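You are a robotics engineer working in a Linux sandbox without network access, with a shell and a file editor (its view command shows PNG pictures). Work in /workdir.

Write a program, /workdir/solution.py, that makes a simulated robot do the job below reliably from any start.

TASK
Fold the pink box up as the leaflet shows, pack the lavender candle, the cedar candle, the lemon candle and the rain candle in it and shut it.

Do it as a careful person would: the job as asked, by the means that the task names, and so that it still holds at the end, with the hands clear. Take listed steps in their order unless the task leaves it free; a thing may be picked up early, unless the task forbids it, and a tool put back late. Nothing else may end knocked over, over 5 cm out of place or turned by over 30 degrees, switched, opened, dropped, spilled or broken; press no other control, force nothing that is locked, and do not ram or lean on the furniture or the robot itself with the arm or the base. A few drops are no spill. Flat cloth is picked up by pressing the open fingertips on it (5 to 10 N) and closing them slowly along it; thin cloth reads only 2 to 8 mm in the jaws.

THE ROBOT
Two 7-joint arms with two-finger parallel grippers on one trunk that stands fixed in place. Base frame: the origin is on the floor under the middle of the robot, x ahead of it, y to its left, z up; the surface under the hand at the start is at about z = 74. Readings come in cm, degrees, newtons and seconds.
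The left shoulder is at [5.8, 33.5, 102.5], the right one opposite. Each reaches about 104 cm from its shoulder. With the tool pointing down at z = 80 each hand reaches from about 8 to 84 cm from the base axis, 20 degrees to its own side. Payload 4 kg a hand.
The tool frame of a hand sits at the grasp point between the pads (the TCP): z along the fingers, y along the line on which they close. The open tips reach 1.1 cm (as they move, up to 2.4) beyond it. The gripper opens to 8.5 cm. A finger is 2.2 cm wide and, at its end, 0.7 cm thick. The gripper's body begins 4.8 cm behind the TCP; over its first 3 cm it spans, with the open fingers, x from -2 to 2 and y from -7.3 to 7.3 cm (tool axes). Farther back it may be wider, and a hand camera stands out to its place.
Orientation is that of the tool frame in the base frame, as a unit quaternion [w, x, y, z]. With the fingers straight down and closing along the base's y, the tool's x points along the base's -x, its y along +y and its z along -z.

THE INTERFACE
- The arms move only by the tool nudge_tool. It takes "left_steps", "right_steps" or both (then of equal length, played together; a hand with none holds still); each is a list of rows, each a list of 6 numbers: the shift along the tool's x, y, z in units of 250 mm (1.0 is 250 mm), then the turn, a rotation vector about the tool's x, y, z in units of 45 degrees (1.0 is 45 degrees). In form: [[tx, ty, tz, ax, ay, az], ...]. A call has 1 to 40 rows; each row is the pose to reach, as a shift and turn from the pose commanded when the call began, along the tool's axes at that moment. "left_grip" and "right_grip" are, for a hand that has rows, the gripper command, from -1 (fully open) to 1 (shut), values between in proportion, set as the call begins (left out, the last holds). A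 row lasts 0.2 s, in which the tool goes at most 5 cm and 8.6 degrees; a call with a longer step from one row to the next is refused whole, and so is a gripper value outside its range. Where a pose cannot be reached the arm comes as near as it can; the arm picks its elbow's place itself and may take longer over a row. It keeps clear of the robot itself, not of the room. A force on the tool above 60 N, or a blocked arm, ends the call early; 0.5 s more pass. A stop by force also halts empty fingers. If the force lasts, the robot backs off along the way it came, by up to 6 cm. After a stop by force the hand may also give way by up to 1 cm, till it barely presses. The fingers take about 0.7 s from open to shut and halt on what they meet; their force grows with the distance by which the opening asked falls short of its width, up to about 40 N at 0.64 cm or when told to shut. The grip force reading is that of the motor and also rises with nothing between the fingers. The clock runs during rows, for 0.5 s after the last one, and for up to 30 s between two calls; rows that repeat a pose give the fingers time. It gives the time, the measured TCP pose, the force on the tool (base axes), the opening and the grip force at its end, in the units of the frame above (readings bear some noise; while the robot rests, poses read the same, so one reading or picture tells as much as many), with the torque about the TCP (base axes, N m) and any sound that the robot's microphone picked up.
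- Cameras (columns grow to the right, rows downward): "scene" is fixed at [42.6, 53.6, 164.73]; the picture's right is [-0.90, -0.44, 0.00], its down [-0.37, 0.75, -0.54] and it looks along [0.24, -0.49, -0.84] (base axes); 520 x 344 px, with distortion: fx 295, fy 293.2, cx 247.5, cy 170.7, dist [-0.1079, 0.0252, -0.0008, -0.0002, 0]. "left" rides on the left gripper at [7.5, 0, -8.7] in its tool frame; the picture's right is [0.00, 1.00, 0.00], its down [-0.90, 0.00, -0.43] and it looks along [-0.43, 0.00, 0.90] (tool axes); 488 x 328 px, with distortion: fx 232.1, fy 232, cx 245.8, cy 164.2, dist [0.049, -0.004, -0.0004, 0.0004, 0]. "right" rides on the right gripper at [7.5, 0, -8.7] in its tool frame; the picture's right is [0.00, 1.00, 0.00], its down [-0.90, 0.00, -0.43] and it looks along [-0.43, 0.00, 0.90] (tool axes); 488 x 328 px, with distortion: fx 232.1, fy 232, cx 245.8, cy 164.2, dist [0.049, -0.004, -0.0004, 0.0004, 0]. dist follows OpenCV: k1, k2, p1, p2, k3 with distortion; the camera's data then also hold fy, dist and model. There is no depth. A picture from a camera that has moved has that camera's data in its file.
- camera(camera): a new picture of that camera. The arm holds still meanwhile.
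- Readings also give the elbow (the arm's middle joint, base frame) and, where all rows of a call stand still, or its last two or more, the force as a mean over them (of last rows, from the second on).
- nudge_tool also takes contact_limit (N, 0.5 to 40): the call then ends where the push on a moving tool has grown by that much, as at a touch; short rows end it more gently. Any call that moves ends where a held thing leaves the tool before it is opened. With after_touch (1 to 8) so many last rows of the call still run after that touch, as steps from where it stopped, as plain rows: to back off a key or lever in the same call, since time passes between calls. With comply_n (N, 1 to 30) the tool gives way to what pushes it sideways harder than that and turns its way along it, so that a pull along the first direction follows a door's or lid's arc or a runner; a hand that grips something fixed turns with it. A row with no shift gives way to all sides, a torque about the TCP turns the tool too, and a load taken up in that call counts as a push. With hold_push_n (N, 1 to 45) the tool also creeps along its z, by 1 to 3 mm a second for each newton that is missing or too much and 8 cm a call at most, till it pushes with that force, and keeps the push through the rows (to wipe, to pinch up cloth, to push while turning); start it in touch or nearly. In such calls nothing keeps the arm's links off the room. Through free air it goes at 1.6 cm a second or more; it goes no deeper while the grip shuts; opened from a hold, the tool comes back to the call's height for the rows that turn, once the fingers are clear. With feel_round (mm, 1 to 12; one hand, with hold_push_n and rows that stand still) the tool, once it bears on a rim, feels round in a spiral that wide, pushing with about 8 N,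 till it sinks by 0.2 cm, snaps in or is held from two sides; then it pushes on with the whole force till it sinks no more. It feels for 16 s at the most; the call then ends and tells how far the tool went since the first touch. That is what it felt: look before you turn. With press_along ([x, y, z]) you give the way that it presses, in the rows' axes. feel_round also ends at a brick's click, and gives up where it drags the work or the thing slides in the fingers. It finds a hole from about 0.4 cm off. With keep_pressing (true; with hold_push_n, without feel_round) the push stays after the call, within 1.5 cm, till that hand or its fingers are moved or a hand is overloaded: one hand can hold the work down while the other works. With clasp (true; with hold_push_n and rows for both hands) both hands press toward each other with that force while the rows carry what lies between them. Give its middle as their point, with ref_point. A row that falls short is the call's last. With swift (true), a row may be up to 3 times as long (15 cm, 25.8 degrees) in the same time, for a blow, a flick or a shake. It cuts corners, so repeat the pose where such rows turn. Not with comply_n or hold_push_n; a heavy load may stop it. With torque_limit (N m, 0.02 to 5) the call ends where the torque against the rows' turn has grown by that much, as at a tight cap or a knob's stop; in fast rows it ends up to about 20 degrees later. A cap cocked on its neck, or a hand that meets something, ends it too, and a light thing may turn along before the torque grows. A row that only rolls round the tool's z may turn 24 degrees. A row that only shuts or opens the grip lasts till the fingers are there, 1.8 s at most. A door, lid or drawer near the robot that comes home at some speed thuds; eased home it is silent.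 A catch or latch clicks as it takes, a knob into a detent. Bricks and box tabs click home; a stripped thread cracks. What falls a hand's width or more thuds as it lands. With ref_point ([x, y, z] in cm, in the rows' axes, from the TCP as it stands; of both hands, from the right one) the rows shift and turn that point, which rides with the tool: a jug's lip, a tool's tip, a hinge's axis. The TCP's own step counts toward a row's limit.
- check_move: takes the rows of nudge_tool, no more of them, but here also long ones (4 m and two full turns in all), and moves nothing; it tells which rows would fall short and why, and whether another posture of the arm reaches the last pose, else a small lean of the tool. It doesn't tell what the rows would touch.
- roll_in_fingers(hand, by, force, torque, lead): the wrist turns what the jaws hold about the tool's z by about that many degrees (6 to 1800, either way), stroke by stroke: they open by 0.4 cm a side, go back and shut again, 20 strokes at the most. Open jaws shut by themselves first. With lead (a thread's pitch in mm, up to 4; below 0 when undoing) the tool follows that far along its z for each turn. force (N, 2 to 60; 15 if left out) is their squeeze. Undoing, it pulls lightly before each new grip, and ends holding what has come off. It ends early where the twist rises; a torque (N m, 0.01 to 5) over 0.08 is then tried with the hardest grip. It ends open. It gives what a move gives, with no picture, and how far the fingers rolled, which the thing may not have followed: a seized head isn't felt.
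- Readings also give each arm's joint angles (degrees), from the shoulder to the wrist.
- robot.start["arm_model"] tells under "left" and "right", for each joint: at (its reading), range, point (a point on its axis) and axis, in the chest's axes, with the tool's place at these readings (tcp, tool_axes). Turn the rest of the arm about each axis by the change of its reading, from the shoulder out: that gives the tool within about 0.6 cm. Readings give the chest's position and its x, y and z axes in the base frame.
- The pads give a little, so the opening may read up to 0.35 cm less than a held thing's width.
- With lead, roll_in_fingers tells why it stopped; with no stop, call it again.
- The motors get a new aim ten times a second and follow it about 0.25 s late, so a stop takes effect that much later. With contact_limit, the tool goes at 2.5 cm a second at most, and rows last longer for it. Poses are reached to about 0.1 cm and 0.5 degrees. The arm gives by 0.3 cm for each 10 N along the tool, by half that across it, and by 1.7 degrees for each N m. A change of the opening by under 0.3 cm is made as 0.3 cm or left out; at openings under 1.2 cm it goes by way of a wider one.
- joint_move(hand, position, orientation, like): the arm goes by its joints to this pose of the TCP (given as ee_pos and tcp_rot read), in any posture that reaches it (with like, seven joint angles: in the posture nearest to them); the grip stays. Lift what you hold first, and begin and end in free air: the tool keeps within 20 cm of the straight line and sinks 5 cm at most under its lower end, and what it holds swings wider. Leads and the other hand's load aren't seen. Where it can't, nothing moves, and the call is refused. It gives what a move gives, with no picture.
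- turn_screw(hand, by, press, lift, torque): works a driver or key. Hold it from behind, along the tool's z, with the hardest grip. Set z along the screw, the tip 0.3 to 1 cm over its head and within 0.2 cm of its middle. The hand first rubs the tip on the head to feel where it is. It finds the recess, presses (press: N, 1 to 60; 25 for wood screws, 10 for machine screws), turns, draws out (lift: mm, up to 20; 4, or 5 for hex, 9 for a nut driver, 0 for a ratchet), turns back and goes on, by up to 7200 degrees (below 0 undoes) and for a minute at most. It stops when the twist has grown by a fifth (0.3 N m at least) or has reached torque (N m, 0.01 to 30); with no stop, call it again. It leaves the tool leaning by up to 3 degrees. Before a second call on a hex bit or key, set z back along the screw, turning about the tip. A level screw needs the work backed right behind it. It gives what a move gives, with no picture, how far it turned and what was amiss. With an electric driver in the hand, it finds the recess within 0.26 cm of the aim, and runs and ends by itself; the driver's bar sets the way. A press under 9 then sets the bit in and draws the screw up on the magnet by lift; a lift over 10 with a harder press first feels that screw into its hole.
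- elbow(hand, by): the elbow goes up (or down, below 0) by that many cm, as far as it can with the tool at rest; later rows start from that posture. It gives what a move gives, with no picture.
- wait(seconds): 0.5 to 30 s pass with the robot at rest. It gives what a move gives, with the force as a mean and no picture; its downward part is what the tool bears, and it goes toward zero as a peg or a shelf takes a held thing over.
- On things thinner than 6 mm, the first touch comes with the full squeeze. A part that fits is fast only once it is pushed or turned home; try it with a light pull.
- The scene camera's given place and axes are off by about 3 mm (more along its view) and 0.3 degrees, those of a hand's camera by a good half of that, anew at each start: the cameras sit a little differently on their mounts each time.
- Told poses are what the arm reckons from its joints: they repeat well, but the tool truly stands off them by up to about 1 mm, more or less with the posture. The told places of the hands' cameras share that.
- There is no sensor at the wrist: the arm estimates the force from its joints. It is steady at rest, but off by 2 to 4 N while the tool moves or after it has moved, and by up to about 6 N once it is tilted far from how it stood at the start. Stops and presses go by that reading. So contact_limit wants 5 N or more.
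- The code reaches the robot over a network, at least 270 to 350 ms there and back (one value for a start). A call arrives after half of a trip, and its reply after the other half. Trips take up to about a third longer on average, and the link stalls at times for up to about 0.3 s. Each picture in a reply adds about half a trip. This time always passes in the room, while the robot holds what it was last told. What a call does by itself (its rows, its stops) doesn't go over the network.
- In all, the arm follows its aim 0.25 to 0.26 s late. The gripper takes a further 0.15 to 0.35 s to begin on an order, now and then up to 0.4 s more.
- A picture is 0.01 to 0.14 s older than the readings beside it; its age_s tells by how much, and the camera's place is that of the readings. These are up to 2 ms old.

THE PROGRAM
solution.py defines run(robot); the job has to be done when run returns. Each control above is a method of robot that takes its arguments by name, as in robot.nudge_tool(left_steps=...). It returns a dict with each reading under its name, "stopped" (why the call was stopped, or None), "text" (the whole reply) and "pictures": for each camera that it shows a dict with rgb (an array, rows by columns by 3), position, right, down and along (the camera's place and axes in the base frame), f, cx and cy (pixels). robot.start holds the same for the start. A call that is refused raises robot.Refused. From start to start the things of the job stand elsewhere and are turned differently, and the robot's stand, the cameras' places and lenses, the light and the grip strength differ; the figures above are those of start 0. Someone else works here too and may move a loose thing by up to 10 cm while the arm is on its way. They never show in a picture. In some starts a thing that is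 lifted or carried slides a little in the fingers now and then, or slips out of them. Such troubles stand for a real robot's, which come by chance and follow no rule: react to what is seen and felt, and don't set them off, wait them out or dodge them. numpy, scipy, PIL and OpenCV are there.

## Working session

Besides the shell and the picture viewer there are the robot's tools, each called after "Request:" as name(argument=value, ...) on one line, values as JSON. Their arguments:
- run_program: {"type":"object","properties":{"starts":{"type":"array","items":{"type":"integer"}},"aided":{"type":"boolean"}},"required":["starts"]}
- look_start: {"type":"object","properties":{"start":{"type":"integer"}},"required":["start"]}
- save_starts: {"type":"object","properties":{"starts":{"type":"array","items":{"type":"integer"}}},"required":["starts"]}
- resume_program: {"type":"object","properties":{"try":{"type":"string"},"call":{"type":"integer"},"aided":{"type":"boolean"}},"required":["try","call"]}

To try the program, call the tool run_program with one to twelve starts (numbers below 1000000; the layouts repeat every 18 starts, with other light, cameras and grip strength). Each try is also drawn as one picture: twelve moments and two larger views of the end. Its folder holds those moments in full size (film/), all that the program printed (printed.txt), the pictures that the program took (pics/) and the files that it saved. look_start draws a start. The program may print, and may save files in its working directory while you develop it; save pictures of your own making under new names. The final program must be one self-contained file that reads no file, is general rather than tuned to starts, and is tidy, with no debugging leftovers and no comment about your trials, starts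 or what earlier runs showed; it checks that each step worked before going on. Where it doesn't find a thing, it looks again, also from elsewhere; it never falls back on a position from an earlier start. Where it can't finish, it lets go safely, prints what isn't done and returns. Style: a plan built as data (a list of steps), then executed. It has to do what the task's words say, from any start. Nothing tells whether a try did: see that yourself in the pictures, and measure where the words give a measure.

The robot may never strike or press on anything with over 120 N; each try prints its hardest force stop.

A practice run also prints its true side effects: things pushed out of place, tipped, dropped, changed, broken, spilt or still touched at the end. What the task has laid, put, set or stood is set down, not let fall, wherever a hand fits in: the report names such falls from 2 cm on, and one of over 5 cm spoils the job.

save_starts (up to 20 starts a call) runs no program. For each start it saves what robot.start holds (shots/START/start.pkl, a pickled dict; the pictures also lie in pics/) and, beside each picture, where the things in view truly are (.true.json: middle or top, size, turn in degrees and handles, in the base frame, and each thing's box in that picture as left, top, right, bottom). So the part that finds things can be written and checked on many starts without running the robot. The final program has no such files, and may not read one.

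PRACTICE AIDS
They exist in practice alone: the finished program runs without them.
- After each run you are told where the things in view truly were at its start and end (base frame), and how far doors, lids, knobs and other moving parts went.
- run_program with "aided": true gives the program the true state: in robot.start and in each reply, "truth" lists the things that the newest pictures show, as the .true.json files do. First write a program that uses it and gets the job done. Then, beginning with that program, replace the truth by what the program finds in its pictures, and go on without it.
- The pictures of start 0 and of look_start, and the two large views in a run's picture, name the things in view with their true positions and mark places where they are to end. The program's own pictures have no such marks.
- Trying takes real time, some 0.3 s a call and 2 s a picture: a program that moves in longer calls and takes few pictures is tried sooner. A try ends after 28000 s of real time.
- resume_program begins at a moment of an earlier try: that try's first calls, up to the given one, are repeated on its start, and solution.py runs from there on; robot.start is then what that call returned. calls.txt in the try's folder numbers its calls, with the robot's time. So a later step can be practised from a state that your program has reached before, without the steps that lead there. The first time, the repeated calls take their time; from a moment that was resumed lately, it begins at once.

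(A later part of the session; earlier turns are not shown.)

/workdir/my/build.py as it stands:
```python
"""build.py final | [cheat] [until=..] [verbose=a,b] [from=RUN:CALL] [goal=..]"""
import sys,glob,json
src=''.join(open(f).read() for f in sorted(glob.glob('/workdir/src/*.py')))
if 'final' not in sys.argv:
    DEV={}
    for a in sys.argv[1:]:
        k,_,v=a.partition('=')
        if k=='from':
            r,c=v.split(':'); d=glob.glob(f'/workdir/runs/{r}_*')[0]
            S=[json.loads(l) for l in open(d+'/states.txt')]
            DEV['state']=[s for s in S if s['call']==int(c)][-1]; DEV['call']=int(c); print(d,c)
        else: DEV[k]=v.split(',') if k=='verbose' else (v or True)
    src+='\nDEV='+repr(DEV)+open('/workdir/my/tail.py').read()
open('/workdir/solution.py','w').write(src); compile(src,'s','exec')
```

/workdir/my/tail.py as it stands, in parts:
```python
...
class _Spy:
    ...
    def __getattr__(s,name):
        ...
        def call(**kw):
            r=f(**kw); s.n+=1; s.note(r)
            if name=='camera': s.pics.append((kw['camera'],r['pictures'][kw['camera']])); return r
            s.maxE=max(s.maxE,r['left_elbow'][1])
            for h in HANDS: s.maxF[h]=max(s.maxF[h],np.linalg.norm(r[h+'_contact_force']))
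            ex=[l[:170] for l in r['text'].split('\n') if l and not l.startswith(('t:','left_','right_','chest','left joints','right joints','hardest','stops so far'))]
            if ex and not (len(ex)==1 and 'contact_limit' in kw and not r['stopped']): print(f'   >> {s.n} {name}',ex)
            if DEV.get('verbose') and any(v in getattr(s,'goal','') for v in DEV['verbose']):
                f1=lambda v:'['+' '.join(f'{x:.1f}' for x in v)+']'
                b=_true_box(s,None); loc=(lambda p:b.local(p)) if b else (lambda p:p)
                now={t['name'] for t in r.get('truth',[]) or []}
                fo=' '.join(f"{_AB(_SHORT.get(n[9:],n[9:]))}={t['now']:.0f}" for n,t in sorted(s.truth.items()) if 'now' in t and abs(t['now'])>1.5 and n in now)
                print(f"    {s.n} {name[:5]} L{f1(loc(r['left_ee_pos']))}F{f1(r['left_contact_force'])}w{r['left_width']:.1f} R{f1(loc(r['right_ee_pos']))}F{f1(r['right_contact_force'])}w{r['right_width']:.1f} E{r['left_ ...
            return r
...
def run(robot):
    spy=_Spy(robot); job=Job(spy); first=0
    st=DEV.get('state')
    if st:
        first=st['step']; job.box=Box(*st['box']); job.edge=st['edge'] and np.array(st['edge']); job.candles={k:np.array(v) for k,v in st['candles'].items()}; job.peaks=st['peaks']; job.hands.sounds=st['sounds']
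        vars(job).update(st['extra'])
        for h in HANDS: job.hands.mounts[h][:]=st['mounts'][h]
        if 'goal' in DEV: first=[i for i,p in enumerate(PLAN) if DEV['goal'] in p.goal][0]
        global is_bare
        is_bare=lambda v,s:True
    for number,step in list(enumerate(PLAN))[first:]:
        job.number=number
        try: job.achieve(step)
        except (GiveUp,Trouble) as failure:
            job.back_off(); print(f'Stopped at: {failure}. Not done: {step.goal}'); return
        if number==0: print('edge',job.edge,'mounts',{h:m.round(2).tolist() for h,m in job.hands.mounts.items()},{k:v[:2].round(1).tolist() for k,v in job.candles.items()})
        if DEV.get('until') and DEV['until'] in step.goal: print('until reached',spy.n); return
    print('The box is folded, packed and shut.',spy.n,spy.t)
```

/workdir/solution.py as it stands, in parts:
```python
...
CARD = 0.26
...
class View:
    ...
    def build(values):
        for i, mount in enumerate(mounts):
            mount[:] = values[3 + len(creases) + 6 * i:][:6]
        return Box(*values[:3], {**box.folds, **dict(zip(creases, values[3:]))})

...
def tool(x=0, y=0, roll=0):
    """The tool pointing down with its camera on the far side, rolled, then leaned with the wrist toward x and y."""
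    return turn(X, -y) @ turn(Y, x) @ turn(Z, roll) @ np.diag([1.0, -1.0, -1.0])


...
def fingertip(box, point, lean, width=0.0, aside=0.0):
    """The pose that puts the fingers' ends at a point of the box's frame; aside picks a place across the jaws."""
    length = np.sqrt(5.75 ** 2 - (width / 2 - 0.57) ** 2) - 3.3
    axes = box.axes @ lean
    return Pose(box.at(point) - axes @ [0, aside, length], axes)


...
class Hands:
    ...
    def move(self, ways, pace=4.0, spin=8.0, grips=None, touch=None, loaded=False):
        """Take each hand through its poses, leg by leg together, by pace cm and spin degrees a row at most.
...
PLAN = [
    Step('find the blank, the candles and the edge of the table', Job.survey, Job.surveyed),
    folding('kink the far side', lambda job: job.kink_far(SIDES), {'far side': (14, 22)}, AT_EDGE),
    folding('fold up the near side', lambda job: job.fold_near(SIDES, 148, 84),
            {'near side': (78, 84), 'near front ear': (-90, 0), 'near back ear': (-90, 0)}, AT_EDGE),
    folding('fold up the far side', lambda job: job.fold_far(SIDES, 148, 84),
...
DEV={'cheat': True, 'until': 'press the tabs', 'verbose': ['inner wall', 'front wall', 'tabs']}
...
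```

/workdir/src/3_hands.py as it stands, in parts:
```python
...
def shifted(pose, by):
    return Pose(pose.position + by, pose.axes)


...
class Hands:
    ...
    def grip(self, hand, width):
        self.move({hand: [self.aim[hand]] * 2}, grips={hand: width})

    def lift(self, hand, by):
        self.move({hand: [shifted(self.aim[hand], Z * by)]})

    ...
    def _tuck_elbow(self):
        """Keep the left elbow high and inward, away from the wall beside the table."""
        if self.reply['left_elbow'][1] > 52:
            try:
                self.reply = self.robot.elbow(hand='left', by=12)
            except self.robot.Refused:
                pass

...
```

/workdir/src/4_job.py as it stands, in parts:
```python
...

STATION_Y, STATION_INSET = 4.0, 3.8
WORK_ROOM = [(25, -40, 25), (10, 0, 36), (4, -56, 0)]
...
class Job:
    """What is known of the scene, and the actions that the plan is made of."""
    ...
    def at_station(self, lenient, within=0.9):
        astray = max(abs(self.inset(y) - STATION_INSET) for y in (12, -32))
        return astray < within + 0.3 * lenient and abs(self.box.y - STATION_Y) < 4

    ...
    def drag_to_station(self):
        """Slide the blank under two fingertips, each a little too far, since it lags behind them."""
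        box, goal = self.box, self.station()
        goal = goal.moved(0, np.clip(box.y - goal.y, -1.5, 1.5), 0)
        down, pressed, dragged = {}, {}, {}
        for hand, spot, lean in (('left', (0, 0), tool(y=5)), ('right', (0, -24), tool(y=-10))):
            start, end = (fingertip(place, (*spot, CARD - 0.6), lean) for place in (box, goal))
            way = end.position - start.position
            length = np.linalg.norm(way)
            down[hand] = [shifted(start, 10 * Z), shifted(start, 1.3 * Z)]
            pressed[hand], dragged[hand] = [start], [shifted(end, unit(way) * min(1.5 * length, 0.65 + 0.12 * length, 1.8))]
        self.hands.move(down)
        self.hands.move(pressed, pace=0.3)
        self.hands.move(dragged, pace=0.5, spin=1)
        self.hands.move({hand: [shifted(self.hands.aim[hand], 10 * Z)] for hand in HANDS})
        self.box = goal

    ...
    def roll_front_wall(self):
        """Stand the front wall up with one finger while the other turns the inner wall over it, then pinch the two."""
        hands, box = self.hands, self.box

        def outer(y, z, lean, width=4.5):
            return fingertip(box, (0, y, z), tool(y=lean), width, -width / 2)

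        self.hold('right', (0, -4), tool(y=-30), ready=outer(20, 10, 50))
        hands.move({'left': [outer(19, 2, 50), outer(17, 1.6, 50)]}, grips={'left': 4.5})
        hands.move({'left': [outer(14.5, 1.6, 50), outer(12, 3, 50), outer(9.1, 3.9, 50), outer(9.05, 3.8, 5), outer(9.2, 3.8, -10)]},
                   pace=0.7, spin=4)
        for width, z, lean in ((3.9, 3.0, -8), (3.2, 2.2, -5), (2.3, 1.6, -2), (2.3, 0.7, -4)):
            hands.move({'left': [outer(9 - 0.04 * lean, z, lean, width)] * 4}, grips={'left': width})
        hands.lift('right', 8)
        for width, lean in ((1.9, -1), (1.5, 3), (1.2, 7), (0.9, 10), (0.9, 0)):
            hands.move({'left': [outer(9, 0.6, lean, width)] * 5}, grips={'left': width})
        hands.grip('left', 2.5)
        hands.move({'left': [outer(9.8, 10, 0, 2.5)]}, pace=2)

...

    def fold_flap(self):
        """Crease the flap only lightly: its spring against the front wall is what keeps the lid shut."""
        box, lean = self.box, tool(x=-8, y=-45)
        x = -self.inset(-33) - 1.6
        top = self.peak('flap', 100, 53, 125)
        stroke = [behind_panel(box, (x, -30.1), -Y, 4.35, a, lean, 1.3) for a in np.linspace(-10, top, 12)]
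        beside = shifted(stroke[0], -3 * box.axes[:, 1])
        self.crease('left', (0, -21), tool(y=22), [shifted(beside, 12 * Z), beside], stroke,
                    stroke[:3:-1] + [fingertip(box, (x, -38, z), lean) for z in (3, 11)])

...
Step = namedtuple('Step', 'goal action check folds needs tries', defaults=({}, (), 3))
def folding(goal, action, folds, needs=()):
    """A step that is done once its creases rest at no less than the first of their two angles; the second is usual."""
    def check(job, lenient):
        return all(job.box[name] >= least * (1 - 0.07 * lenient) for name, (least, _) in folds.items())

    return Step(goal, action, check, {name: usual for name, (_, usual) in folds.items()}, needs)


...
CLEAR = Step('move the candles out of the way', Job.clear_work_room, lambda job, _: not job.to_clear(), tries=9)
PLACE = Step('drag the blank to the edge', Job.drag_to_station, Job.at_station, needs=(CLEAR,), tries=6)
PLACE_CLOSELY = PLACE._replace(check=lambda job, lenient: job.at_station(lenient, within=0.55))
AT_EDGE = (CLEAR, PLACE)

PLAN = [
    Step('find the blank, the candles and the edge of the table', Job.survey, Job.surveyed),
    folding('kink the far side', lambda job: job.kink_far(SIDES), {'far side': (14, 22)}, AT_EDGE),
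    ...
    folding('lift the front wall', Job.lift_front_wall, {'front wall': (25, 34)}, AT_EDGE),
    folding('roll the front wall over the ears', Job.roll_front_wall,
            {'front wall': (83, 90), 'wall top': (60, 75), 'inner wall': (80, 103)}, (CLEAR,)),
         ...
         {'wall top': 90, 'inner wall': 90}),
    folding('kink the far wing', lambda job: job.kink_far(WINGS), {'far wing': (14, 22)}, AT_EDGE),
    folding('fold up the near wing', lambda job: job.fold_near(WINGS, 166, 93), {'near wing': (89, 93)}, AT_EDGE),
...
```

```bash
cd /workdir; grep -v '^    [0-9]' runs/034_start3/printed.txt | cut -c1-200 | sed -n 18,50p; sed -n '/== [0-9]* roll/,/== [0-9]* press/p' runs/034_start3/printed.txt | cut -c1-200 | head -40
```

```text
  #74 t157 look x1 r0.84 cpu0.3 E26 F10/11 (57.0 3.1 -0.1) in 3.6/3.5 err(0.01 -0.07 -0.1)  
== 74 fold up the near side
  #84 t181 look x1 r0.85 cpu2.1 E33 F17/22 (57.2 3.1 0.4) in 3.7/3.9 err(0.00 -0.08 0.0) NS=85/85 NFE=-35/-35 NBE=-35/-35 
== 84 fold up the far side
  #94 t208 look x1 r0.83 cpu2.1 E26 F13/15 (56.5 3.2 4.7) in 2.1/5.7 err(-0.00 -0.11 0.1) FS=75/74 FFE=-3/-3 FBE=-3/-3 
== 94 drag the blank to the edge
  #101 t222 look x1 r0.90 cpu0.3 E26 F11/11 (57.4 3.2 -0.6) in 4.2/3.6 err(0.01 -0.07 0.0)  
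== 101 fold up the far side
  #111 t246 look x1 r0.93 cpu2.0 E26 F18/15 (57.0 3.4 2.6) in 3.0/5.0 err(-0.01 -0.06 -0.2) FS=84/84 FFE=-18/-28 FBE=-28/-28 
== 111 turn in the back ears
  #130 t296 look x1 r0.88 cpu1.6 E33 F17/4 (57.1 3.4 2.6) in 3.1/5.1 err(0.01 -0.10 0.1) NBE=90/89 FBE=89/88 
== 130 turn in the front ears
  #149 t347 look x1 r0.89 cpu1.6 E26 F4/14 (57.1 3.4 2.8) in 3.1/5.2 err(-0.01 -0.07 -0.1) NFE=92/90 FFE=87/88 
== 149 drag the blank to the edge
  #156 t360 look x1 r0.88 cpu0.3 E26 F9/10 (57.2 3.3 -0.2) in 3.8/3.6 err(0.02 -0.08 -0.2)  
== 156 crease the inner wall
   >> 163 elbow ['left hand out of reach, approached as far as the arm can: row 1']
  #175 t401 look x1 r0.90 cpu1.5 E56 F7/13 (57.2 3.3 -0.4) in 3.9/3.6 err(0.04 -0.09 -0.0) WT=57/41 IW=2/20 
== 175 lift the front wall
   >> 183 elbow ['left hand out of reach, approached as far as the arm can: row 1']
  #190 t434 look x1 r0.89 cpu0.5 E55 F5/15 (57.1 3.2 -0.1) in 3.8/3.6 err(-0.01 -0.11 0.2) FW=35/34 
== 190 roll the front wall over the ears
   >> 200 nudge_tool ['stopped in row 4 (left hand): the held thing left the tool; the commanded pose is now the measured one']
   >> 202 nudge_tool ['stopped in row 3 (left hand): the held thing left the tool; the commanded pose is now the measured one']
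  #224 t499 look x4 r0.00 cpu8.6 E37 F16/17 (57.2 3.3 -0.3) in 3.8/3.5 err(4.90 0.50 -0.6) FW=34/89 WT=41/75 IW=20/96 NS=82/88 NBE=89/63 FS=83/88 
== 224 press the tabs home
   >> 225 nudge_tool ['heard: thud, thud']
  #246 t537 look x4 r0.00 cpu7.0 E21 F4/3 (52.3 2.8 0.3) in -1.2/-1.0 err(6.26 3.74 167.3) WT=75/75 IW=96/96 
== 246 press the tabs home
  #270 t584 look x4 r0.00 cpu6.6 E22 F4/2 (46.0 -0.9 -167.0) in -4.7/-14.6 err(0.00 0.00 0.0) WT=75/75 IW=96/96 
== 270 press the tabs home
  #294 t630 look x4 r0.00 cpu6.9 E21 F3/5 (46.0 -0.9 -167.0) in -4.7/-14.6 err(0.00 0.00 0.0) WT=75/75 IW=96/96 
Stopped at: press the tabs home. Not done: press the tabs home
== 190 roll the front wall over the ears
    191 nudge L[2.0 14.0 18.0]F[-0.5 -2.2 0.9]w0.0 R[-1.5 -12.7 18.1]F[0.5 -1.2 -3.4]w0.0 E27 (57.2 3.3 -0.3) FW=34 IW=20 FBE=88 FFE=88 NBE=89 NFE=90 NS=82 WT=41
    192 nudge L[1.3 16.1 16.4]F[-1.1 -3.4 -1.7]w0.0 R[-1.0 -10.2 16.4]F[-0.8 -0.6 -1.0]w0.0 E30 (57.2 3.3 -0.3) FW=34 IW=20 FBE=88 FFE=88 FS=83 NBE=89 NFE=90 NS=82 WT=41
    193 nudge L[0.7 18.1 14.7]F[-0.9 -3.8 -2.3]w0.0 R[-0.6 -7.8 14.8]F[-0.5 -0.5 -0.9]w0.0 E33 (57.2 3.3 -0.3) FW=34 IW=20 FBE=88 FFE=88 FS=83 NBE=89 NFE=90 NS=82 WT=41
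    194 nudge L[-0.1 20.2 13.1]F[-1.1 -2.4 -1.3]w0.0 R[-0.0 -5.3 13.1]F[0.1 -3.0 -1.5]w0.0 E37 (57.2 3.3 -0.3) FW=34 IW=20 FBE=88 FFE=88 FS=83 NBE=89 NFE=90 NS=82 WT=41
    195 nudge L[-0.0 20.2 13.1]F[-1.2 -1.1 -0.6]w0.0 R[-0.0 -5.3 3.4]F[-1.0 -1.8 -1.5]w0.0 E37 (57.2 3.3 -0.3) FW=34 IW=20 FBE=88 FFE=88 FS=83 NBE=89 NFE=90 NS=82 WT=41
    196 nudge L[-0.1 20.1 13.1]F[-1.3 -1.0 -0.6]w0.0 R[-0.0 -5.3 2.4]F[-4.6 -4.2 13.3]w0.0 E37 (57.2 3.4 -0.3) FW=34 IW=20 FBE=88 FFE=88 FS=83 NBE=89 NFE=90 NS=82 WT=41
    197 nudge L[-0.2 17.1 4.7]F[-1.5 -2.7 0.2]w4.5 R[-0.1 -5.3 2.4]F[-4.2 -3.9 13.3]w0.0 E36 (57.2 3.4 -0.2) FW=34 IW=20 FBE=88 FFE=88 FS=83 NBE=89 NFE=90 NS=82 WT=41
    198 nudge L[-0.1 6.4 5.8]F[-0.2 1.2 4.7]w4.6 R[-0.0 -5.3 2.4]F[-2.5 -2.7 13.3]w0.0 E6 (57.3 3.4 -0.2) FW=91 IW=43 FBE=88 FFE=94 FS=88 NBE=89 NFE=94 NS=88 WT=80
    199 nudge L[-0.1 6.8 5.2]F[-0.9 0.1 3.6]w3.8 R[-0.0 -5.3 2.4]F[-2.4 -2.7 13.2]w0.0 E6 (57.3 3.4 -0.2) FW=90 IW=42 FBE=88 FFE=93 FS=90 NBE=89 NFE=93 NS=90 WT=92
   >> 200 nudge_tool ['stopped in row 4 (left hand): the held thing left the tool; the commanded pose is now the measured one']
    200 nudge L[-0.2 7.1 4.4]F[0.0 0.1 0.3]w3.3 R[-0.0 -5.4 2.5]F[-0.9 -1.9 0.9]w0.0 E8 (57.3 3.4 -0.2) FW=90 IW=47 FBE=88 FFE=92 FS=90 NBE=89 NFE=92 NS=90 WT=97
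    201 nudge L[-0.2 7.2 4.4]F[-1.5 -1.7 0.7]w3.3 R[-0.0 -5.3 2.4]F[-3.9 -4.1 15.9]w0.0 E8 (57.3 3.5 -0.3) FW=90 IW=48 FBE=88 FFE=91 FS=90 NBE=89 NFE=91 NS=90 WT=97
   >> 202 nudge_tool ['stopped in row 3 (left hand): the held thing left the tool; the commanded pose is now the measured one']
    202 nudge L[-0.1 7.6 4.1]F[-0.7 -2.8 -0.5]w2.4 R[-0.1 -5.3 2.5]F[-0.5 -1.9 0.6]w0.0 E9 (57.4 3.6 -0.3) FW=90 IW=60 FBE=88 FFE=90 FS=90 NBE=89 NFE=90 NS=90 WT=98
    203 nudge L[-0.1 7.6 4.1]F[0.2 -2.1 1.7]w2.4 R[-0.0 -5.3 2.4]F[-3.4 -1.9 14.5]w0.0 E9 (57.4 3.6 -0.3) FW=90 IW=60 FBE=88 FFE=90 FS=90 NBE=89 NFE=90 NS=90 WT=97
    204 nudge L[-0.1 7.5 3.9]F[-2.7 0.5 16.1]w2.6 R[-0.0 -5.3 2.4]F[-3.0 -1.6 14.1]w0.0 E8 (57.4 3.6 -0.3) FW=90 IW=60 FBE=88 FFE=90 FS=90 NBE=89 NFE=90 NS=90 WT=97
    205 nudge L[-0.1 7.5 3.8]F[-3.3 -0.3 15.4]w2.6 R[-0.1 -5.4 9.3]F[-0.4 -0.7 -3.1]w0.0 E8 (57.4 3.6 -0.3) FW=90 IW=60 FBE=88 FFE=90 FS=90 NBE=89 NFE=90 NS=90 WT=97
    206 nudge L[-0.1 7.6 3.7]F[-3.2 -1.3 14.9]w2.4 R[-0.2 -5.4 9.3]F[-0.4 -0.7 -3.0]w0.0 E10 (57.4 3.6 -0.3) FW=90 IW=66 FBE=88 FFE=90 FS=90 NBE=89 NFE=90 NS=90 WT=94
    207 nudge L[-0.1 7.9 3.7]F[-1.1 -2.6 11.2]w2.2 R[-0.1 -5.4 9.3]F[-0.5 -0.1 -3.3]w0.0 E11 (57.3 3.6 -0.5) FW=89 IW=72 FBE=88 FFE=90 FS=90 NBE=89 NFE=90 NS=90 WT=90
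    208 nudge L[-0.1 8.2 3.7]F[-0.7 -4.1 8.9]w1.8 R[-0.1 -5.4 9.3]F[-0.3 0.2 -3.7]w0.0 E14 (57.4 3.6 -0.3) FW=89 IW=87 FBE=88 FFE=90 FS=90 NBE=89 NFE=90 NS=90 WT=80
    209 nudge L[-0.1 8.4 3.6]F[-1.3 -1.5 7.6]w1.6 R[-0.1 -5.5 9.3]F[-1.1 -0.3 -3.4]w0.0 E15 (57.4 3.7 -0.3) FW=89 IW=96 FBE=88 FFE=90 FS=90 NBE=89 NFE=90 NS=90 WT=75
    210 nudge L[-0.1 8.1 3.6]F[1.1 -0.5 9.3]w1.4 R[-0.1 -5.5 9.3]F[-1.2 -0.3 -3.4]w0.0 E11 (57.4 3.7 -0.3) FW=89 IW=102 FBE=88 FFE=90 FS=88 NBE=89 NFE=90 NS=88 WT=72
    211 nudge L[-0.1 7.6 3.6]F[0.6 1.5 -2.2]w2.5 R[-0.1 -6.0 9.3]F[-1.3 -0.9 -3.8]w0.0 E11 (57.3 4.2 -0.5) FW=88 IW=86 FBE=88 FFE=90 FS=88 NBE=89 NFE=90 NS=88 WT=72
    212 nudge L[-0.1 7.0 12.4]F[0.1 -0.3 -3.4]w2.6 R[-0.0 -6.7 9.3]F[-1.3 -1.0 -3.8]w0.0 E12 (57.3 4.8 -0.3) FW=88 IW=84 FBE=88 FFE=89 FS=88 NBE=89 NFE=89 NS=88 WT=72
    213 nudge L[0.0 8.3 23.0]F[-0.4 -0.2 -2.0]w1.6 R[-6.9 -19.6 22.8]F[-1.7 1.2 -1.8]w0.0 E17 (61.1 3.0 -0.1) BW=-2 FW=89 IW=92 FFE=90 NBE=63 NFE=90 NS=88 WT=77
    216 nudge L[-0.0 8.4 26.0]F[-0.3 -1.8 -2.0]w1.6 R[-7.1 -19.5 25.9]F[-1.0 0.1 -1.8]w0.0 E20 (56.2 8.0 0.1) BW=-2 FW=89 IW=93 FFE=90 NBE=63 NFE=90 NS=88 WT=76
    219 nudge L[-0.0 8.4 27.1]F[-1.9 -0.3 -4.2]w1.6 R[-7.1 -19.5 26.9]F[-1.1 -0.9 -2.5]w0.0 E15 (61.2 -3.0 0.0) BW=-2 FW=89 IW=95 FFE=90 NBE=63 NFE=90 NS=88 WT=76
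    222 nudge L[-0.0 8.4 29.0]F[-1.2 0.5 -2.4]w1.6 R[-7.1 -19.7 28.9]F[-0.9 0.4 -1.3]w0.0 E19 (52.3 2.9 0.1) BW=-2 FW=89 IW=96 FFE=90 NBE=63 NFE=90 NS=88 WT=75
  #224 t499 look x4 r0.00 cpu8.6 E37 F16/17 (57.2 3.3 -0.3) in 3.8/3.5 err(4.90 0.50 -0.6) FW=34/89 WT=41/75 IW=20/96 NS=82/88 NBE=89/63 FS=83/88 
== 224 press the tabs home
```

```bash
cd /workdir; grep -v '^    [0-9]' runs/034_start14/printed.txt | cut -c1-200 | sed -n 18,50p; sed -n '/== [0-9]* roll/,/== [0-9]* press/p' runs/034_start14/printed.txt | cut -c1-200 | head -40
```

```text
== 79 drag the blank to the edge
  #86 t186 look x1 r0.88 cpu0.4 E43 F12/13 (52.0 5.1 0.3) in 3.5/3.7 err(-0.09 0.04 -0.0)  
== 86 fold up the near side
  #97 t223 look x1 r0.90 cpu2.0 E52 F19/17 (52.1 5.0 0.5) in 3.6/4.0 err(-0.10 0.01 -0.1) NS=86/85 NFE=-35/-35 NBE=-35/-35 
== 97 fold up the far side
  #107 t248 look x1 r0.93 cpu2.1 E38 F10/17 (51.6 5.2 4.3) in 2.3/5.6 err(-0.08 0.01 0.1) FS=75/74 FFE=-5/-5 FBE=-5/-5 
== 107 drag the blank to the edge
  #114 t261 look x1 r0.92 cpu0.4 E43 F13/12 (52.4 5.1 -0.7) in 4.1/3.6 err(-0.05 0.00 -0.2)  
== 114 fold up the far side
  #124 t284 look x1 r0.93 cpu2.0 E45 F22/19 (52.0 5.3 1.9) in 3.2/4.6 err(-0.07 0.01 0.2) FS=85/85 FFE=-35/-34 FBE=-33/-34 
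== 124 turn in the back ears
  #143 t334 look x1 r0.92 cpu1.6 E52 F20/3 (52.0 5.2 2.0) in 3.2/4.7 err(-0.06 0.02 -0.2) NBE=88/88 FBE=90/89 
== 143 turn in the front ears
  #162 t384 look x1 r0.92 cpu1.7 E44 F4/19 (52.0 5.3 2.3) in 3.1/4.8 err(-0.06 0.05 -0.1) NFE=92/89 FFE=92/91 
== 162 drag the blank to the edge
  #169 t398 look x1 r0.92 cpu0.4 E44 F16/12 (52.2 5.2 -0.1) in 3.9/3.7 err(-0.05 0.00 -0.1)  
== 169 crease the inner wall
   >> 173 elbow ['left hand out of reach, approached as far as the arm can: row 1']
   >> 176 elbow ['left hand out of reach, approached as far as the arm can: row 1']
   >> 180 elbow ['left hand out of reach, approached as far as the arm can: row 1']
   >> 183 elbow ['left hand out of reach, approached as far as the arm can: row 1']
   >> 189 elbow ['left hand out of reach, approached as far as the arm can: row 1']
  #194 t451 look x1 r0.92 cpu1.5 E60 F5/16 (52.3 5.2 -0.4) in 4.0/3.7 err(-0.04 0.00 -0.2) WT=45/41 IW=15/19 
== 194 lift the front wall
   >> 198 elbow ['left hand out of reach, approached as far as the arm can: row 1']
   >> 203 elbow ['left hand out of reach, approached as far as the arm can: row 1']
   >> 206 elbow ['left hand out of reach, approached as far as the arm can: row 1']
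  #211 t485 look x1 r0.91 cpu0.6 E59 F3/19 (52.4 5.3 -0.3) in 4.0/3.8 err(-0.06 0.05 -0.1) FW=31/35 WT=45/41 IW=22/19 
== 211 roll the front wall over the ears
   >> 214 elbow ['left hand out of reach, approached as far as the arm can: row 1']
   >> 217 elbow ['left hand out of reach, approached as far as the arm can: row 1']
   >> 221 elbow ['left hand out of reach, approached as far as the arm can: row 1']
  #237 t539 look x1 r0.91 cpu2.1 E54 F18/16 (52.4 5.6 0.0) in 4.0/4.0 err(-0.04 0.03 0.0) FW=90/90 WT=75/70 IW=102/109 NS=90/88 NFE=84/90 FS=89/88 
== 211 roll the front wall over the ears
    212 nudge L[2.0 14.2 18.0]F[-0.7 -2.2 0.6]w0.0 R[-1.5 -12.7 18.1]F[-0.9 1.4 -1.0]w0.0 E48 (52.4 5.2 -0.2) FW=35 IW=19 FBE=89 FFE=91 NBE=88 NFE=89 NS=81 WT=41
    213 nudge L[1.4 16.1 16.3]F[-2.6 -0.9 1.2]w0.0 R[-1.0 -10.3 16.4]F[-0.7 0.1 0.6]w0.0 E53 (52.4 5.2 -0.2) FW=35 IW=19 FBE=89 FFE=91 FS=83 NBE=88 NFE=89 NS=81 WT=41
   >> 214 elbow ['left hand out of reach, approached as far as the arm can: row 1']
    214 elbow L[1.4 16.1 16.3]F[-1.9 0.2 2.1]w0.0 R[-0.9 -10.3 16.4]F[-0.8 -0.2 0.5]w0.0 E43 (52.4 5.2 -0.2) FW=35 IW=19 FBE=89 FFE=91 FS=83 NBE=88 NFE=89 NS=81 WT=41
    215 nudge L[0.7 18.2 14.8]F[-3.8 -0.6 0.2]w0.0 R[-0.5 -7.7 14.8]F[-1.7 1.1 -0.6]w0.0 E49 (52.4 5.2 -0.2) FW=35 IW=19 FBE=89 FFE=91 FS=83 NBE=88 NFE=89 NS=81 WT=41
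    216 nudge L[0.0 20.3 13.1]F[-1.6 -0.3 2.3]w0.0 R[0.0 -5.3 13.1]F[-1.3 0.5 0.0]w0.0 E53 (52.4 5.2 -0.2) FW=35 IW=19 FBE=89 FFE=91 FS=83 NBE=88 NFE=89 NS=81 WT=41
   >> 217 elbow ['left hand out of reach, approached as far as the arm can: row 1']
    217 elbow L[0.0 20.3 13.1]F[-0.9 -0.8 2.0]w0.0 R[0.0 -5.3 13.1]F[-1.3 0.3 0.0]w0.0 E49 (52.4 5.2 -0.2) FW=35 IW=19 FBE=89 FFE=91 FS=83 NBE=88 NFE=89 NS=81 WT=41
    218 nudge L[-0.0 20.2 13.1]F[-2.0 -1.2 0.8]w0.0 R[0.1 -5.2 3.4]F[-0.2 2.0 -0.6]w0.0 E49 (52.4 5.2 -0.2) FW=35 IW=19 FBE=89 FFE=91 FS=83 NBE=88 NFE=89 NS=81 WT=41
    219 nudge L[-0.1 20.2 13.1]F[-2.1 -1.2 0.9]w0.0 R[0.1 -5.3 2.5]F[-3.7 -2.3 15.5]w0.0 E49 (52.4 5.3 -0.2) FW=35 IW=19 FBE=89 FFE=91 FS=83 NBE=88 NFE=89 NS=81 WT=41
    220 nudge L[-0.1 17.2 4.7]F[-1.6 0.2 0.4]w4.5 R[0.1 -5.3 2.5]F[-3.6 -2.0 15.8]w0.0 E54 (52.5 5.3 -0.2) FW=35 IW=19 FBE=89 FFE=91 FS=83 NBE=88 NFE=89 NS=81 WT=41
   >> 221 elbow ['left hand out of reach, approached as far as the arm can: row 1']
    221 elbow L[-0.1 17.2 4.7]F[-3.1 0.5 0.6]w4.5 R[0.1 -5.3 2.5]F[-2.4 -2.0 15.8]w0.0 E45 (52.5 5.3 -0.2) FW=35 IW=19 FBE=89 FFE=91 FS=83 NBE=88 NFE=89 NS=81 WT=41
    222 nudge L[0.0 6.4 5.7]F[-3.1 1.0 0.7]w4.5 R[0.1 -5.3 2.5]F[-2.0 -1.5 15.7]w0.0 E35 (52.5 5.3 -0.2) FW=90 IW=40 FBE=89 FFE=94 FS=88 NBE=88 NFE=94 NS=88 WT=83
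    223 nudge L[0.0 6.9 5.1]F[-0.1 -1.3 1.7]w4.0 R[0.0 -5.3 2.4]F[-2.0 -1.6 15.8]w0.0 E36 (52.5 5.3 -0.2) FW=89 IW=41 FBE=89 FFE=92 FS=90 NBE=88 NFE=92 NS=90 WT=92
    224 nudge L[0.0 7.2 4.5]F[-0.7 -2.3 2.1]w3.3 R[0.1 -5.3 2.4]F[-1.8 -1.0 15.6]w0.0 E38 (52.5 5.3 -0.2) FW=90 IW=49 FBE=89 FFE=92 FS=90 NBE=88 NFE=92 NS=90 WT=97
    225 nudge L[-0.0 7.6 4.1]F[-2.0 -2.0 3.1]w2.4 R[0.0 -5.3 2.4]F[-1.6 -0.5 15.4]w0.0 E40 (52.5 5.4 0.0) FW=90 IW=61 FBE=89 FFE=91 FS=90 NBE=88 NFE=91 NS=90 WT=97
    226 nudge L[0.0 7.5 3.9]F[-4.2 0.8 16.3]w2.6 R[0.0 -5.3 2.4]F[-1.3 -0.2 15.0]w0.0 E39 (52.5 5.4 0.0) FW=90 IW=62 FBE=89 FFE=91 FS=90 NBE=88 NFE=90 NS=90 WT=96
    227 nudge L[0.1 7.5 3.9]F[-3.9 0.4 15.5]w2.6 R[-0.1 -5.4 9.5]F[-1.2 1.3 -1.9]w0.0 E39 (52.5 5.4 0.0) FW=90 IW=62 FBE=89 FFE=91 FS=90 NBE=88 NFE=90 NS=90 WT=96
    228 nudge L[0.0 7.8 3.8]F[-4.8 -0.8 17.2]w2.2 R[-0.1 -5.3 9.5]F[-1.0 0.9 -1.8]w0.0 E41 (52.5 5.3 -0.2) FW=89 IW=72 FBE=89 FFE=90 FS=89 NBE=88 NFE=90 NS=89 WT=90
    229 nudge L[0.0 8.2 3.7]F[-1.3 -1.4 11.9]w1.7 R[-0.1 -5.3 9.5]F[-1.1 1.0 -1.8]w0.0 E43 (52.5 5.3 -0.2) FW=89 IW=93 FBE=89 FFE=90 FS=89 NBE=88 NFE=90 NS=89 WT=76
    230 nudge L[0.0 8.4 3.6]F[-1.6 -2.3 7.4]w1.4 R[-0.0 -5.3 9.5]F[-1.1 0.8 -2.0]w0.0 E46 (52.5 5.4 -0.3) FW=89 IW=101 FBE=89 FFE=90 FS=89 NBE=88 NFE=90 NS=89 WT=72
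    231 nudge L[0.0 8.6 3.6]F[-2.1 -2.4 8.9]w1.4 R[-0.1 -5.5 9.5]F[-1.5 1.0 -1.5]w0.0 E48 (52.5 5.5 0.0) FW=89 IW=101 FBE=89 FFE=90 FS=89 NBE=88 NFE=90 NS=89 WT=72
    232 nudge L[0.0 8.3 3.5]F[-1.4 -0.8 9.1]w1.1 R[-0.1 -5.5 9.5]F[-1.5 1.0 -1.3]w0.0 E42 (52.5 5.5 0.0) FW=90 IW=108 FBE=89 FFE=90 FS=88 NBE=88 NFE=90 NS=88 WT=70
    233 nudge L[0.0 8.3 3.5]F[-1.0 -1.5 0.9]w2.5 R[-0.1 -5.5 9.5]F[-1.3 0.8 -1.3]w0.0 E42 (52.5 5.5 0.0) FW=90 IW=109 FBE=89 FFE=90 FS=88 NBE=88 NFE=90 NS=88 WT=70
    234 nudge L[0.0 8.3 12.4]F[-2.8 -0.1 -0.8]w2.5 R[-0.1 -5.5 9.5]F[-1.4 1.1 -1.2]w0.0 E42 (52.5 5.5 0.0) FW=90 IW=109 FBE=89 FFE=90 FS=88 NBE=88 NFE=90 NS=88 WT=70
    235 nudge L[3.9 7.7 23.0]F[-2.2 -0.1 0.1]w0.0 R[-3.1 -20.3 23.1]F[-0.2 1.5 0.2]w0.0 E44 (52.5 5.5 0.0) FW=90 IW=109 FFE=90 FS=88 NBE=88 NFE=90 WT=70
  #237 t539 look x1 r0.91 cpu2.1 E54 F18/16 (52.4 5.6 0.0) in 4.0/4.0 err(-0.04 0.03 0.0) FW=90/90 WT=75/70 IW=102/109 NS=90/88 NFE=84/90 FS=89/88 
== 237 press the tabs home
```

View /workdir/runs/034_start3/film.png

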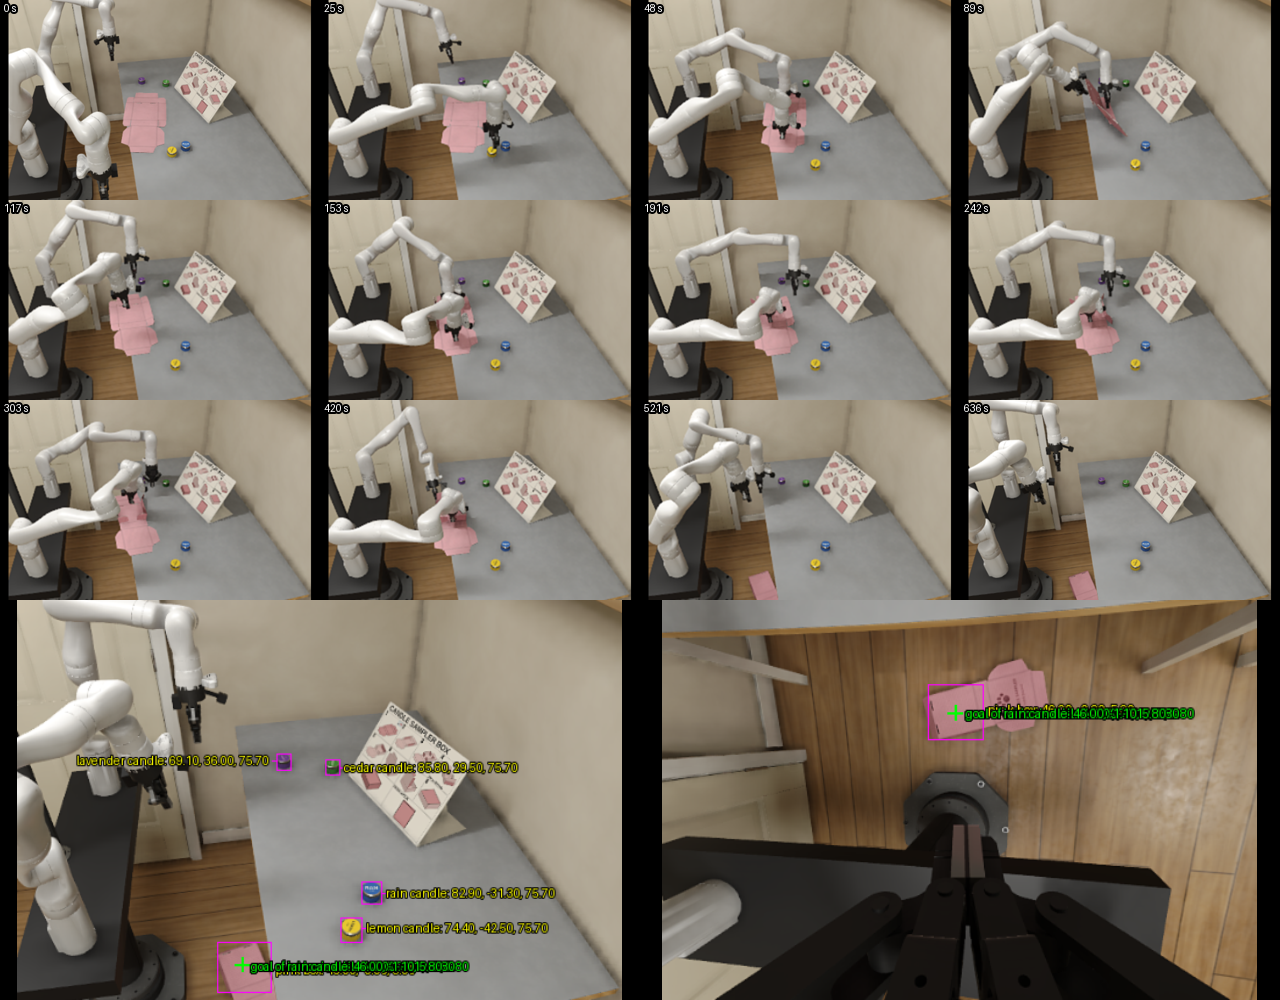

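```bash
cd /workdir; sed -n '188,206p' runs/034_start3/calls.txt | cut -c1-160; python3 - <<'EOF'
p='/workdir/my/build.py'; s=open(p).read()
s=s.replace("""S=[json.loads(l) for l in open(d+'/states.txt')]
            DEV['state']=[s for s in S if s['call']==int(c)][-1]""","""S=[json.loads(l) for l in open(d+'/states.txt')]
            DEV['state']=[s for s in S if s['call']<=int(c)][-1]""").replace("glob.glob(f'/workdir/runs/{r}_*')[0]","glob.glob(f'/workdir/runs/{r}*')[0]")
s=s.replace("open('/workdir/solution.py','w')","    if 'exp' in DEV: src+='\\n'+open('/workdir/my/'+DEV['exp']+'.py').read()\nopen('/workdir/solution.py','w')")
open(p,'w').write(s)
p='/workdir/my/tail.py'; s=open(p).read()
s=s.replace("""    for number,step in list(enumerate(PLAN))[first:]:""","""    if 'exp' in DEV:
        spy.goal='exp'; DEV['verbose']=DEV.get('verbose',[])+['exp']
        if not experiment(job): return
    for number,step in list(enumerate(PLAN))[first:]:""")
open(p,'w').write(s)
EOF
cat > my/x1.py <<'EOF'
def experiment(job):
    hands, box = job.hands, job.box
    def outer(y, z, lean, width=4.5):
        return fingertip(box, (0, y, z), tool(y=lean), width, -width / 2)
    hands.aim['right']=fingertip(box, (0,-4, CARD + abs(tool(y=-30)[2]) @ (1.1, 0.72, 0)-1.2), tool(y=-30))
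    hands.move({'right':[hands.aim['right']]})
    for width, z in ((1.9, 1.7), (1.5, 1.85), (1.1, 2.0), (0.7, 2.1), (0.4, 2.1)):
        hands.move({'left': [outer(9, z, 0, width)] * 5}, grips={'left': width})
    hands.move({'left': [outer(9, 1.7, 0, 0.4)] * 5})
    hands.move({'left': [outer(9.3, 1.7, 0, 3)] * 5}, grips={'left': 3})
    hands.move({'left': [outer(9.8, 10, 0, 3)]}, pace=2)
EOF
python3 my/build.py cheat from=034_start3:203 exp=x1
```

```text
188 433.7 s nudge_tool
189 434.2 s camera
190 434.7 s camera
191 437.6 s nudge_tool
192 438.8 s nudge_tool
193 440.1 s nudge_tool
194 441.2 s nudge_tool
195 442.6 s nudge_tool
196 444.9 s nudge_tool
197 446.7 s nudge_tool
198 453.6 s nudge_tool
199 455.8 s nudge_tool
200 457.6 s nudge_tool
201 459.3 s nudge_tool
202 461.0 s nudge_tool
203 462.7 s nudge_tool
204 464.4 s nudge_tool
205 466.4 s nudge_tool
206 468.8 s nudge_tool
/workdir/runs/034_start3 203
```

Request:
resume_program(try="034_start3", call=203, aided=true)

```text
start 3: the program ran to its end; ended at 481 s after 11 calls; force stops 0; side effects: sampler is still touched; picture: runs/035_start3/film.png
truly, at the start (base frame, cm): pink box middle [66.5, 3.5, 74.1], turned 168.0 degrees; lavender candle middle [69.1, 36.0, 75.7], turned 100.0 degrees; pink box inside top [66.5, 3.3, 74.3], turned 168.0 degrees; cedar candle middle [85.8, 29.5, 75.7], turned -109.0 degrees; lemon candle middle [74.7, -33.9, 75.7], turned -125.0 degrees; rain candle middle [82.9, -31.3, 75.7], turned -11.0 degrees; pink box right front ear middle [58.4, 16.7, 74.1], turned to -0.0 degrees (shut 90.0, open 0.0); pink box right side middle [56.0, 5.7, 74.1], turned to -0.0 degrees (shut 90.0, open 0.0); pink box wall top middle [69.5, 17.3, 74.1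], turned to -0.0 degrees (shut 90.0, open 0.0); pink box inner wall middle [70.1, 20.0, 74.1], turned to -0.0 degrees (shut 90.0, open 0.0); pink box front wall middle [68.9, 14.4, 74.1], turned to -0.0 degrees (shut 90.0, open 0.0); pink box right back ear middle [53.7, -5.2, 74.1], turned to 0.0 degrees (shut 90.0, open 0.0); pink box left front ear middle [79.3, 12.2, 74.1], turned to -0.0 degrees (shut 90.0, open 0.0)
truly, at the end (base frame, cm): pink box middle [57.3, 3.8, 74.1], turned -180.0 degrees; lavender candle middle [69.1, 36.0, 75.7], turned 100.0 degrees; pink box inside top [57.3, 3.6, 74.3], turned -180.0 degrees; cedar candle middle [85.8, 29.5, 75.7], turned -109.0 degrees; lemon candle middle [74.4, -42.5, 75.7], turned -125.0 degrees; rain candle middle [82.9, -31.3, 75.7], turned -11.0 degrees; pink box right back ear middle [51.9, -4.6, 76.8], turned to 89.2 degrees (shut 90.0, open 0.0); pink box left back ear middle [62.7, -4.6, 76.8], turned to 88.1 degrees (shut 90.0, open 0.0); pink box back wall middle [57.3, -7.5, 74.1], turned to 0.0 degrees (shut 90.0, open 0.0); pink box wall top middle [57.2, 12.1, 79.3], turned to 76.9 degrees (shut 90.0, open 0.0); pink box inner wall middle [57.2, 11.7, 76.9], turned to 102.1 degrees (shut 90.0, open 0.0); pink box front wall middle [57.2, 12.4, 76.7], turned to 89.6 degrees (shut 90.0, open 0.0); pink box right side middle [49.0, 3.7, 76.7], turned to 88.6 degrees (shut 90.0, open 0.0); pink box left side middle [65.5, 3.8, 76.7], turned to 88.6 degrees (shut 90.0, open 0.0); pink box right front ear middle [51.9, 12.1, 76.8], turned to 89.6 degrees (shut 90.0, open 0.0); pink box left front ear middle [62.5, 12.1, 76.8], turned to 89.6 degrees (shut 90.0, open 0.0)
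truly, parts that move: pink box right front ear turns from 90 (shut) to 0 (open) degrees: -0 at the start, -50.7 to 167.1 on the way, 89.6 at the end; pink box right side turns from 90 (shut) to 0 (open) degrees: -0 at the start, -0 to 154.1 on the way, 88.6 at the end; pink box wall top turns from 90 (shut) to 0 (open) degrees: -0 at the start, -0 to 97.5 on the way, 76.9 at the end; pink box inner wall turns from 90 (shut) to 0 (open) degrees: -0 at the start, -0 to 109.3 on the way, 102.1 at the end; pink box front wall turns from 90 (shut) to 0 (open) degrees: -0 at the start, -0 to 90.6 on the way, 89.6 at the end; pink box right back ear turns from 90 (shut) to 0 (open) degrees: 0 at the start, -50.6 to 167.3 on the way, 89.2 at the end; pink box left front ear turns from 90 (shut) to 0 (open) degrees: -0 at the start, -31.1 to 166.6 on the way, 89.6 at the end; pink box lid flap turns from 90 (shut) to 0 (open) degrees: 0 at the start, 0 to 0 on the way, 0 at the end
    206 nudge L[-0.2 7.6 4.1]F[0.5 -2.3 1.9]w2.4 R[-0.0 -5.4 2.4]F[-3.3 -1.9 14.5]w0.0 E9 (57.4 3.6 -0.3) FW=90 IW=60 FBE=88 FFE=90 FS=90 NBE=89 NFE=90 NS=90 WT=97
    207 nudge L[-0.2 7.7 4.1]F[2.4 -2.8 0.7]w2.2 R[-0.0 -5.4 2.4]F[-3.4 -1.8 14.6]w0.0 E10 (57.4 3.6 -0.3) FW=89 IW=63 FBE=88 FFE=90 FS=90 NBE=89 NFE=90 NS=90 WT=96
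    208 nudge L[-0.2 7.9 4.1]F[1.3 -5.3 -1.8]w2.0 R[-0.1 -5.4 2.4]F[-3.4 -1.5 14.5]w0.0 E10 (57.3 3.6 0.0) FW=89 IW=73 FBE=88 FFE=90 FS=89 NBE=89 NFE=90 NS=90 WT=89
    209 nudge L[-0.2 7.9 4.2]F[2.3 -5.4 -2.5]w1.9 R[-0.0 -5.4 2.4]F[-3.4 -1.0 14.5]w0.0 E10 (57.3 3.6 0.2) FW=89 IW=81 FBE=88 FFE=90 FS=89 NBE=89 NFE=90 NS=89 WT=84
    210 nudge L[-0.2 8.0 4.2]F[2.1 -7.0 -3.7]w1.7 R[-0.0 -5.4 2.4]F[-3.4 -0.7 14.6]w0.0 E10 (57.3 3.7 0.2) FW=89 IW=89 FBE=88 FFE=90 FS=89 NBE=89 NFE=90 NS=89 WT=79
    211 nudge L[-0.2 8.3 4.2]F[0.9 -2.4 -4.7]w0.9 R[-0.1 -5.4 2.4]F[-3.6 0.7 14.9]w0.0 E10 (57.2 3.8 0.3) FW=90 IW=109 FBE=88 FFE=90 FS=89 NBE=89 NFE=90 NS=89 WT=71
    212 nudge L[-0.2 8.3 4.2]F[-3.0 -1.8 2.4]w0.9 R[-0.0 -5.4 2.4]F[-3.5 0.9 14.7]w0.0 E10 (57.2 3.8 0.3) FW=90 IW=109 FBE=88 FFE=90 FS=89 NBE=89 NFE=90 NS=89 WT=71
    213 nudge L[-0.1 7.4 3.9]F[-0.4 0.0 -1.6]w3.0 R[-0.0 -5.4 2.4]F[-3.8 0.7 14.9]w0.0 E10 (57.2 3.8 0.3) FW=90 IW=103 FBE=88 FFE=90 FS=88 NBE=89 NFE=90 NS=88 WT=76
    214 nudge L[-0.1 7.8 12.3]F[-1.1 0.9 -1.9]w3.0 R[-0.1 -5.4 2.4]F[-3.8 0.6 14.9]w0.0 E11 (57.3 3.8 0.3) FW=90 IW=102 FBE=88 FFE=90 FS=89 NBE=89 NFE=90 NS=89 WT=77
```

```bash
cd /workdir; python3 - <<'EOF'
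p='/workdir/src/4_job.py'; s=open(p).read()
a=s.index("        for width, z, lean in ((3.9, 3.0, -8)"); b=s.index("    def fold_flap(")
s=s[:a]+'''        for width, z, lean in ((3.9, 3.0, -8), (3.2, 2.2, -5), (2.3, 1.6, -2), (1.7, 1.7, 0), (1.2, 1.9, 0)):
            hands.move({'left': [outer(9 - 0.04 * lean, z, lean, width)] * 4}, grips={'left': width})
        for width in (0.7, 0.35, 0):
            hands.move({'left': [outer(8.9, 2.1, 0, 0.9)] * 6}, grips={'left': width})
            if hands.width('left') < 1.1:
                break
        hands.move({'left': [outer(8.9, 1.7, 0, 0.9)] * 2})
        hands.grip('left', 3)
        hands.lift('left', 9)
        hands.lift('right', 11)

    def lock_front_wall(self):
        """Press on top of the doubled wall until both its tabs have clicked into their slots."""
        hands, box = self.hands, self.box
        for x in (0, -4, 4):
            above = fingertip(box, (x, 8.2, 6.3), tool())
            hands.move({'left': [shifted(above, 4 * Z), above]})
            hands.move({'left': [shifted(above, -2.1 * Z)]}, pace=0.2)
            hands.lift('left', 6)
            if self.tabs_home(0):
                break

    def tabs_home(self, lenient):
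        return self.hands.sounds.count('click') >= 2 - lenient

    def rolled_over(self, lenient):
        box = self.box
        return box['front wall'] > 83 and box['front wall'] + box['wall top'] + box['inner wall'] > 260 - 3 * lenient

'''+s[b:]
a=s.index("    folding('roll the front wall over the ears'"); b=s.index("    folding('kink the far wing'")
s=s[:a]+'''    ROLL,
    Step('press the tabs home', Job.lock_front_wall, Job.tabs_home, {'wall top': 90, 'inner wall': 90}, (ROLL,)),
'''+s[b:]
s=s.replace('''AT_EDGE = (CLEAR, PLACE)
''','''AT_EDGE = (CLEAR, PLACE)
ROLL = Step('roll the front wall over the ears', Job.roll_front_wall, Job.rolled_over,
            {'front wall': 90, 'wall top': 75, 'inner wall': 103}, (CLEAR,))
''')
s=s.replace("STATION_Y, STATION_INSET = 4.0, 3.8","STATION_Y, STATION_INSET = 0.0, 3.8")
s=s.replace("abs(self.box.y - STATION_Y) < 4","abs(self.box.y - STATION_Y) < 3")
s=s.replace("np.clip(box.y - goal.y, -1.5, 1.5)","np.clip(box.y - goal.y, -1, 1)")
open(p,'w').write(s)
p='/workdir/src/3_hands.py'; s=open(p).read()
s=s.replace("self.reply['left_elbow'][1] > 52","self.reply['left_elbow'][1] > 48")
open(p,'w').write(s)
p='/workdir/my/tail.py'; s=open(p).read()
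s=s.replace("if ex and not (","if ex and name!='elbow' and not (")
open(p,'w').write(s)
EOF
python3 my/build.py cheat "verbose=roll,tabs,flap,back wall,push,pack,shut"; cat > my/log.sh <<'EOF'
#!/bin/bash
# log.sh RUN [goal]: summary, or the verbose part of a goal
for d in /workdir/runs/$1*; do echo "--- $d"; if [ -z "$2" ]; then grep -v '^    [0-9]' $d/printed.txt | awk '/^== /{printf "%s |",$0; next}{print}' | cut -c1-${W:-230}; else awk -v g="$2" '/^== /{p=($0~g)} p' $d/printed.txt | cut -c1-${W:-230}; fi; done
EOF
chmod +x my/log.sh
```

```text
(no output)
```

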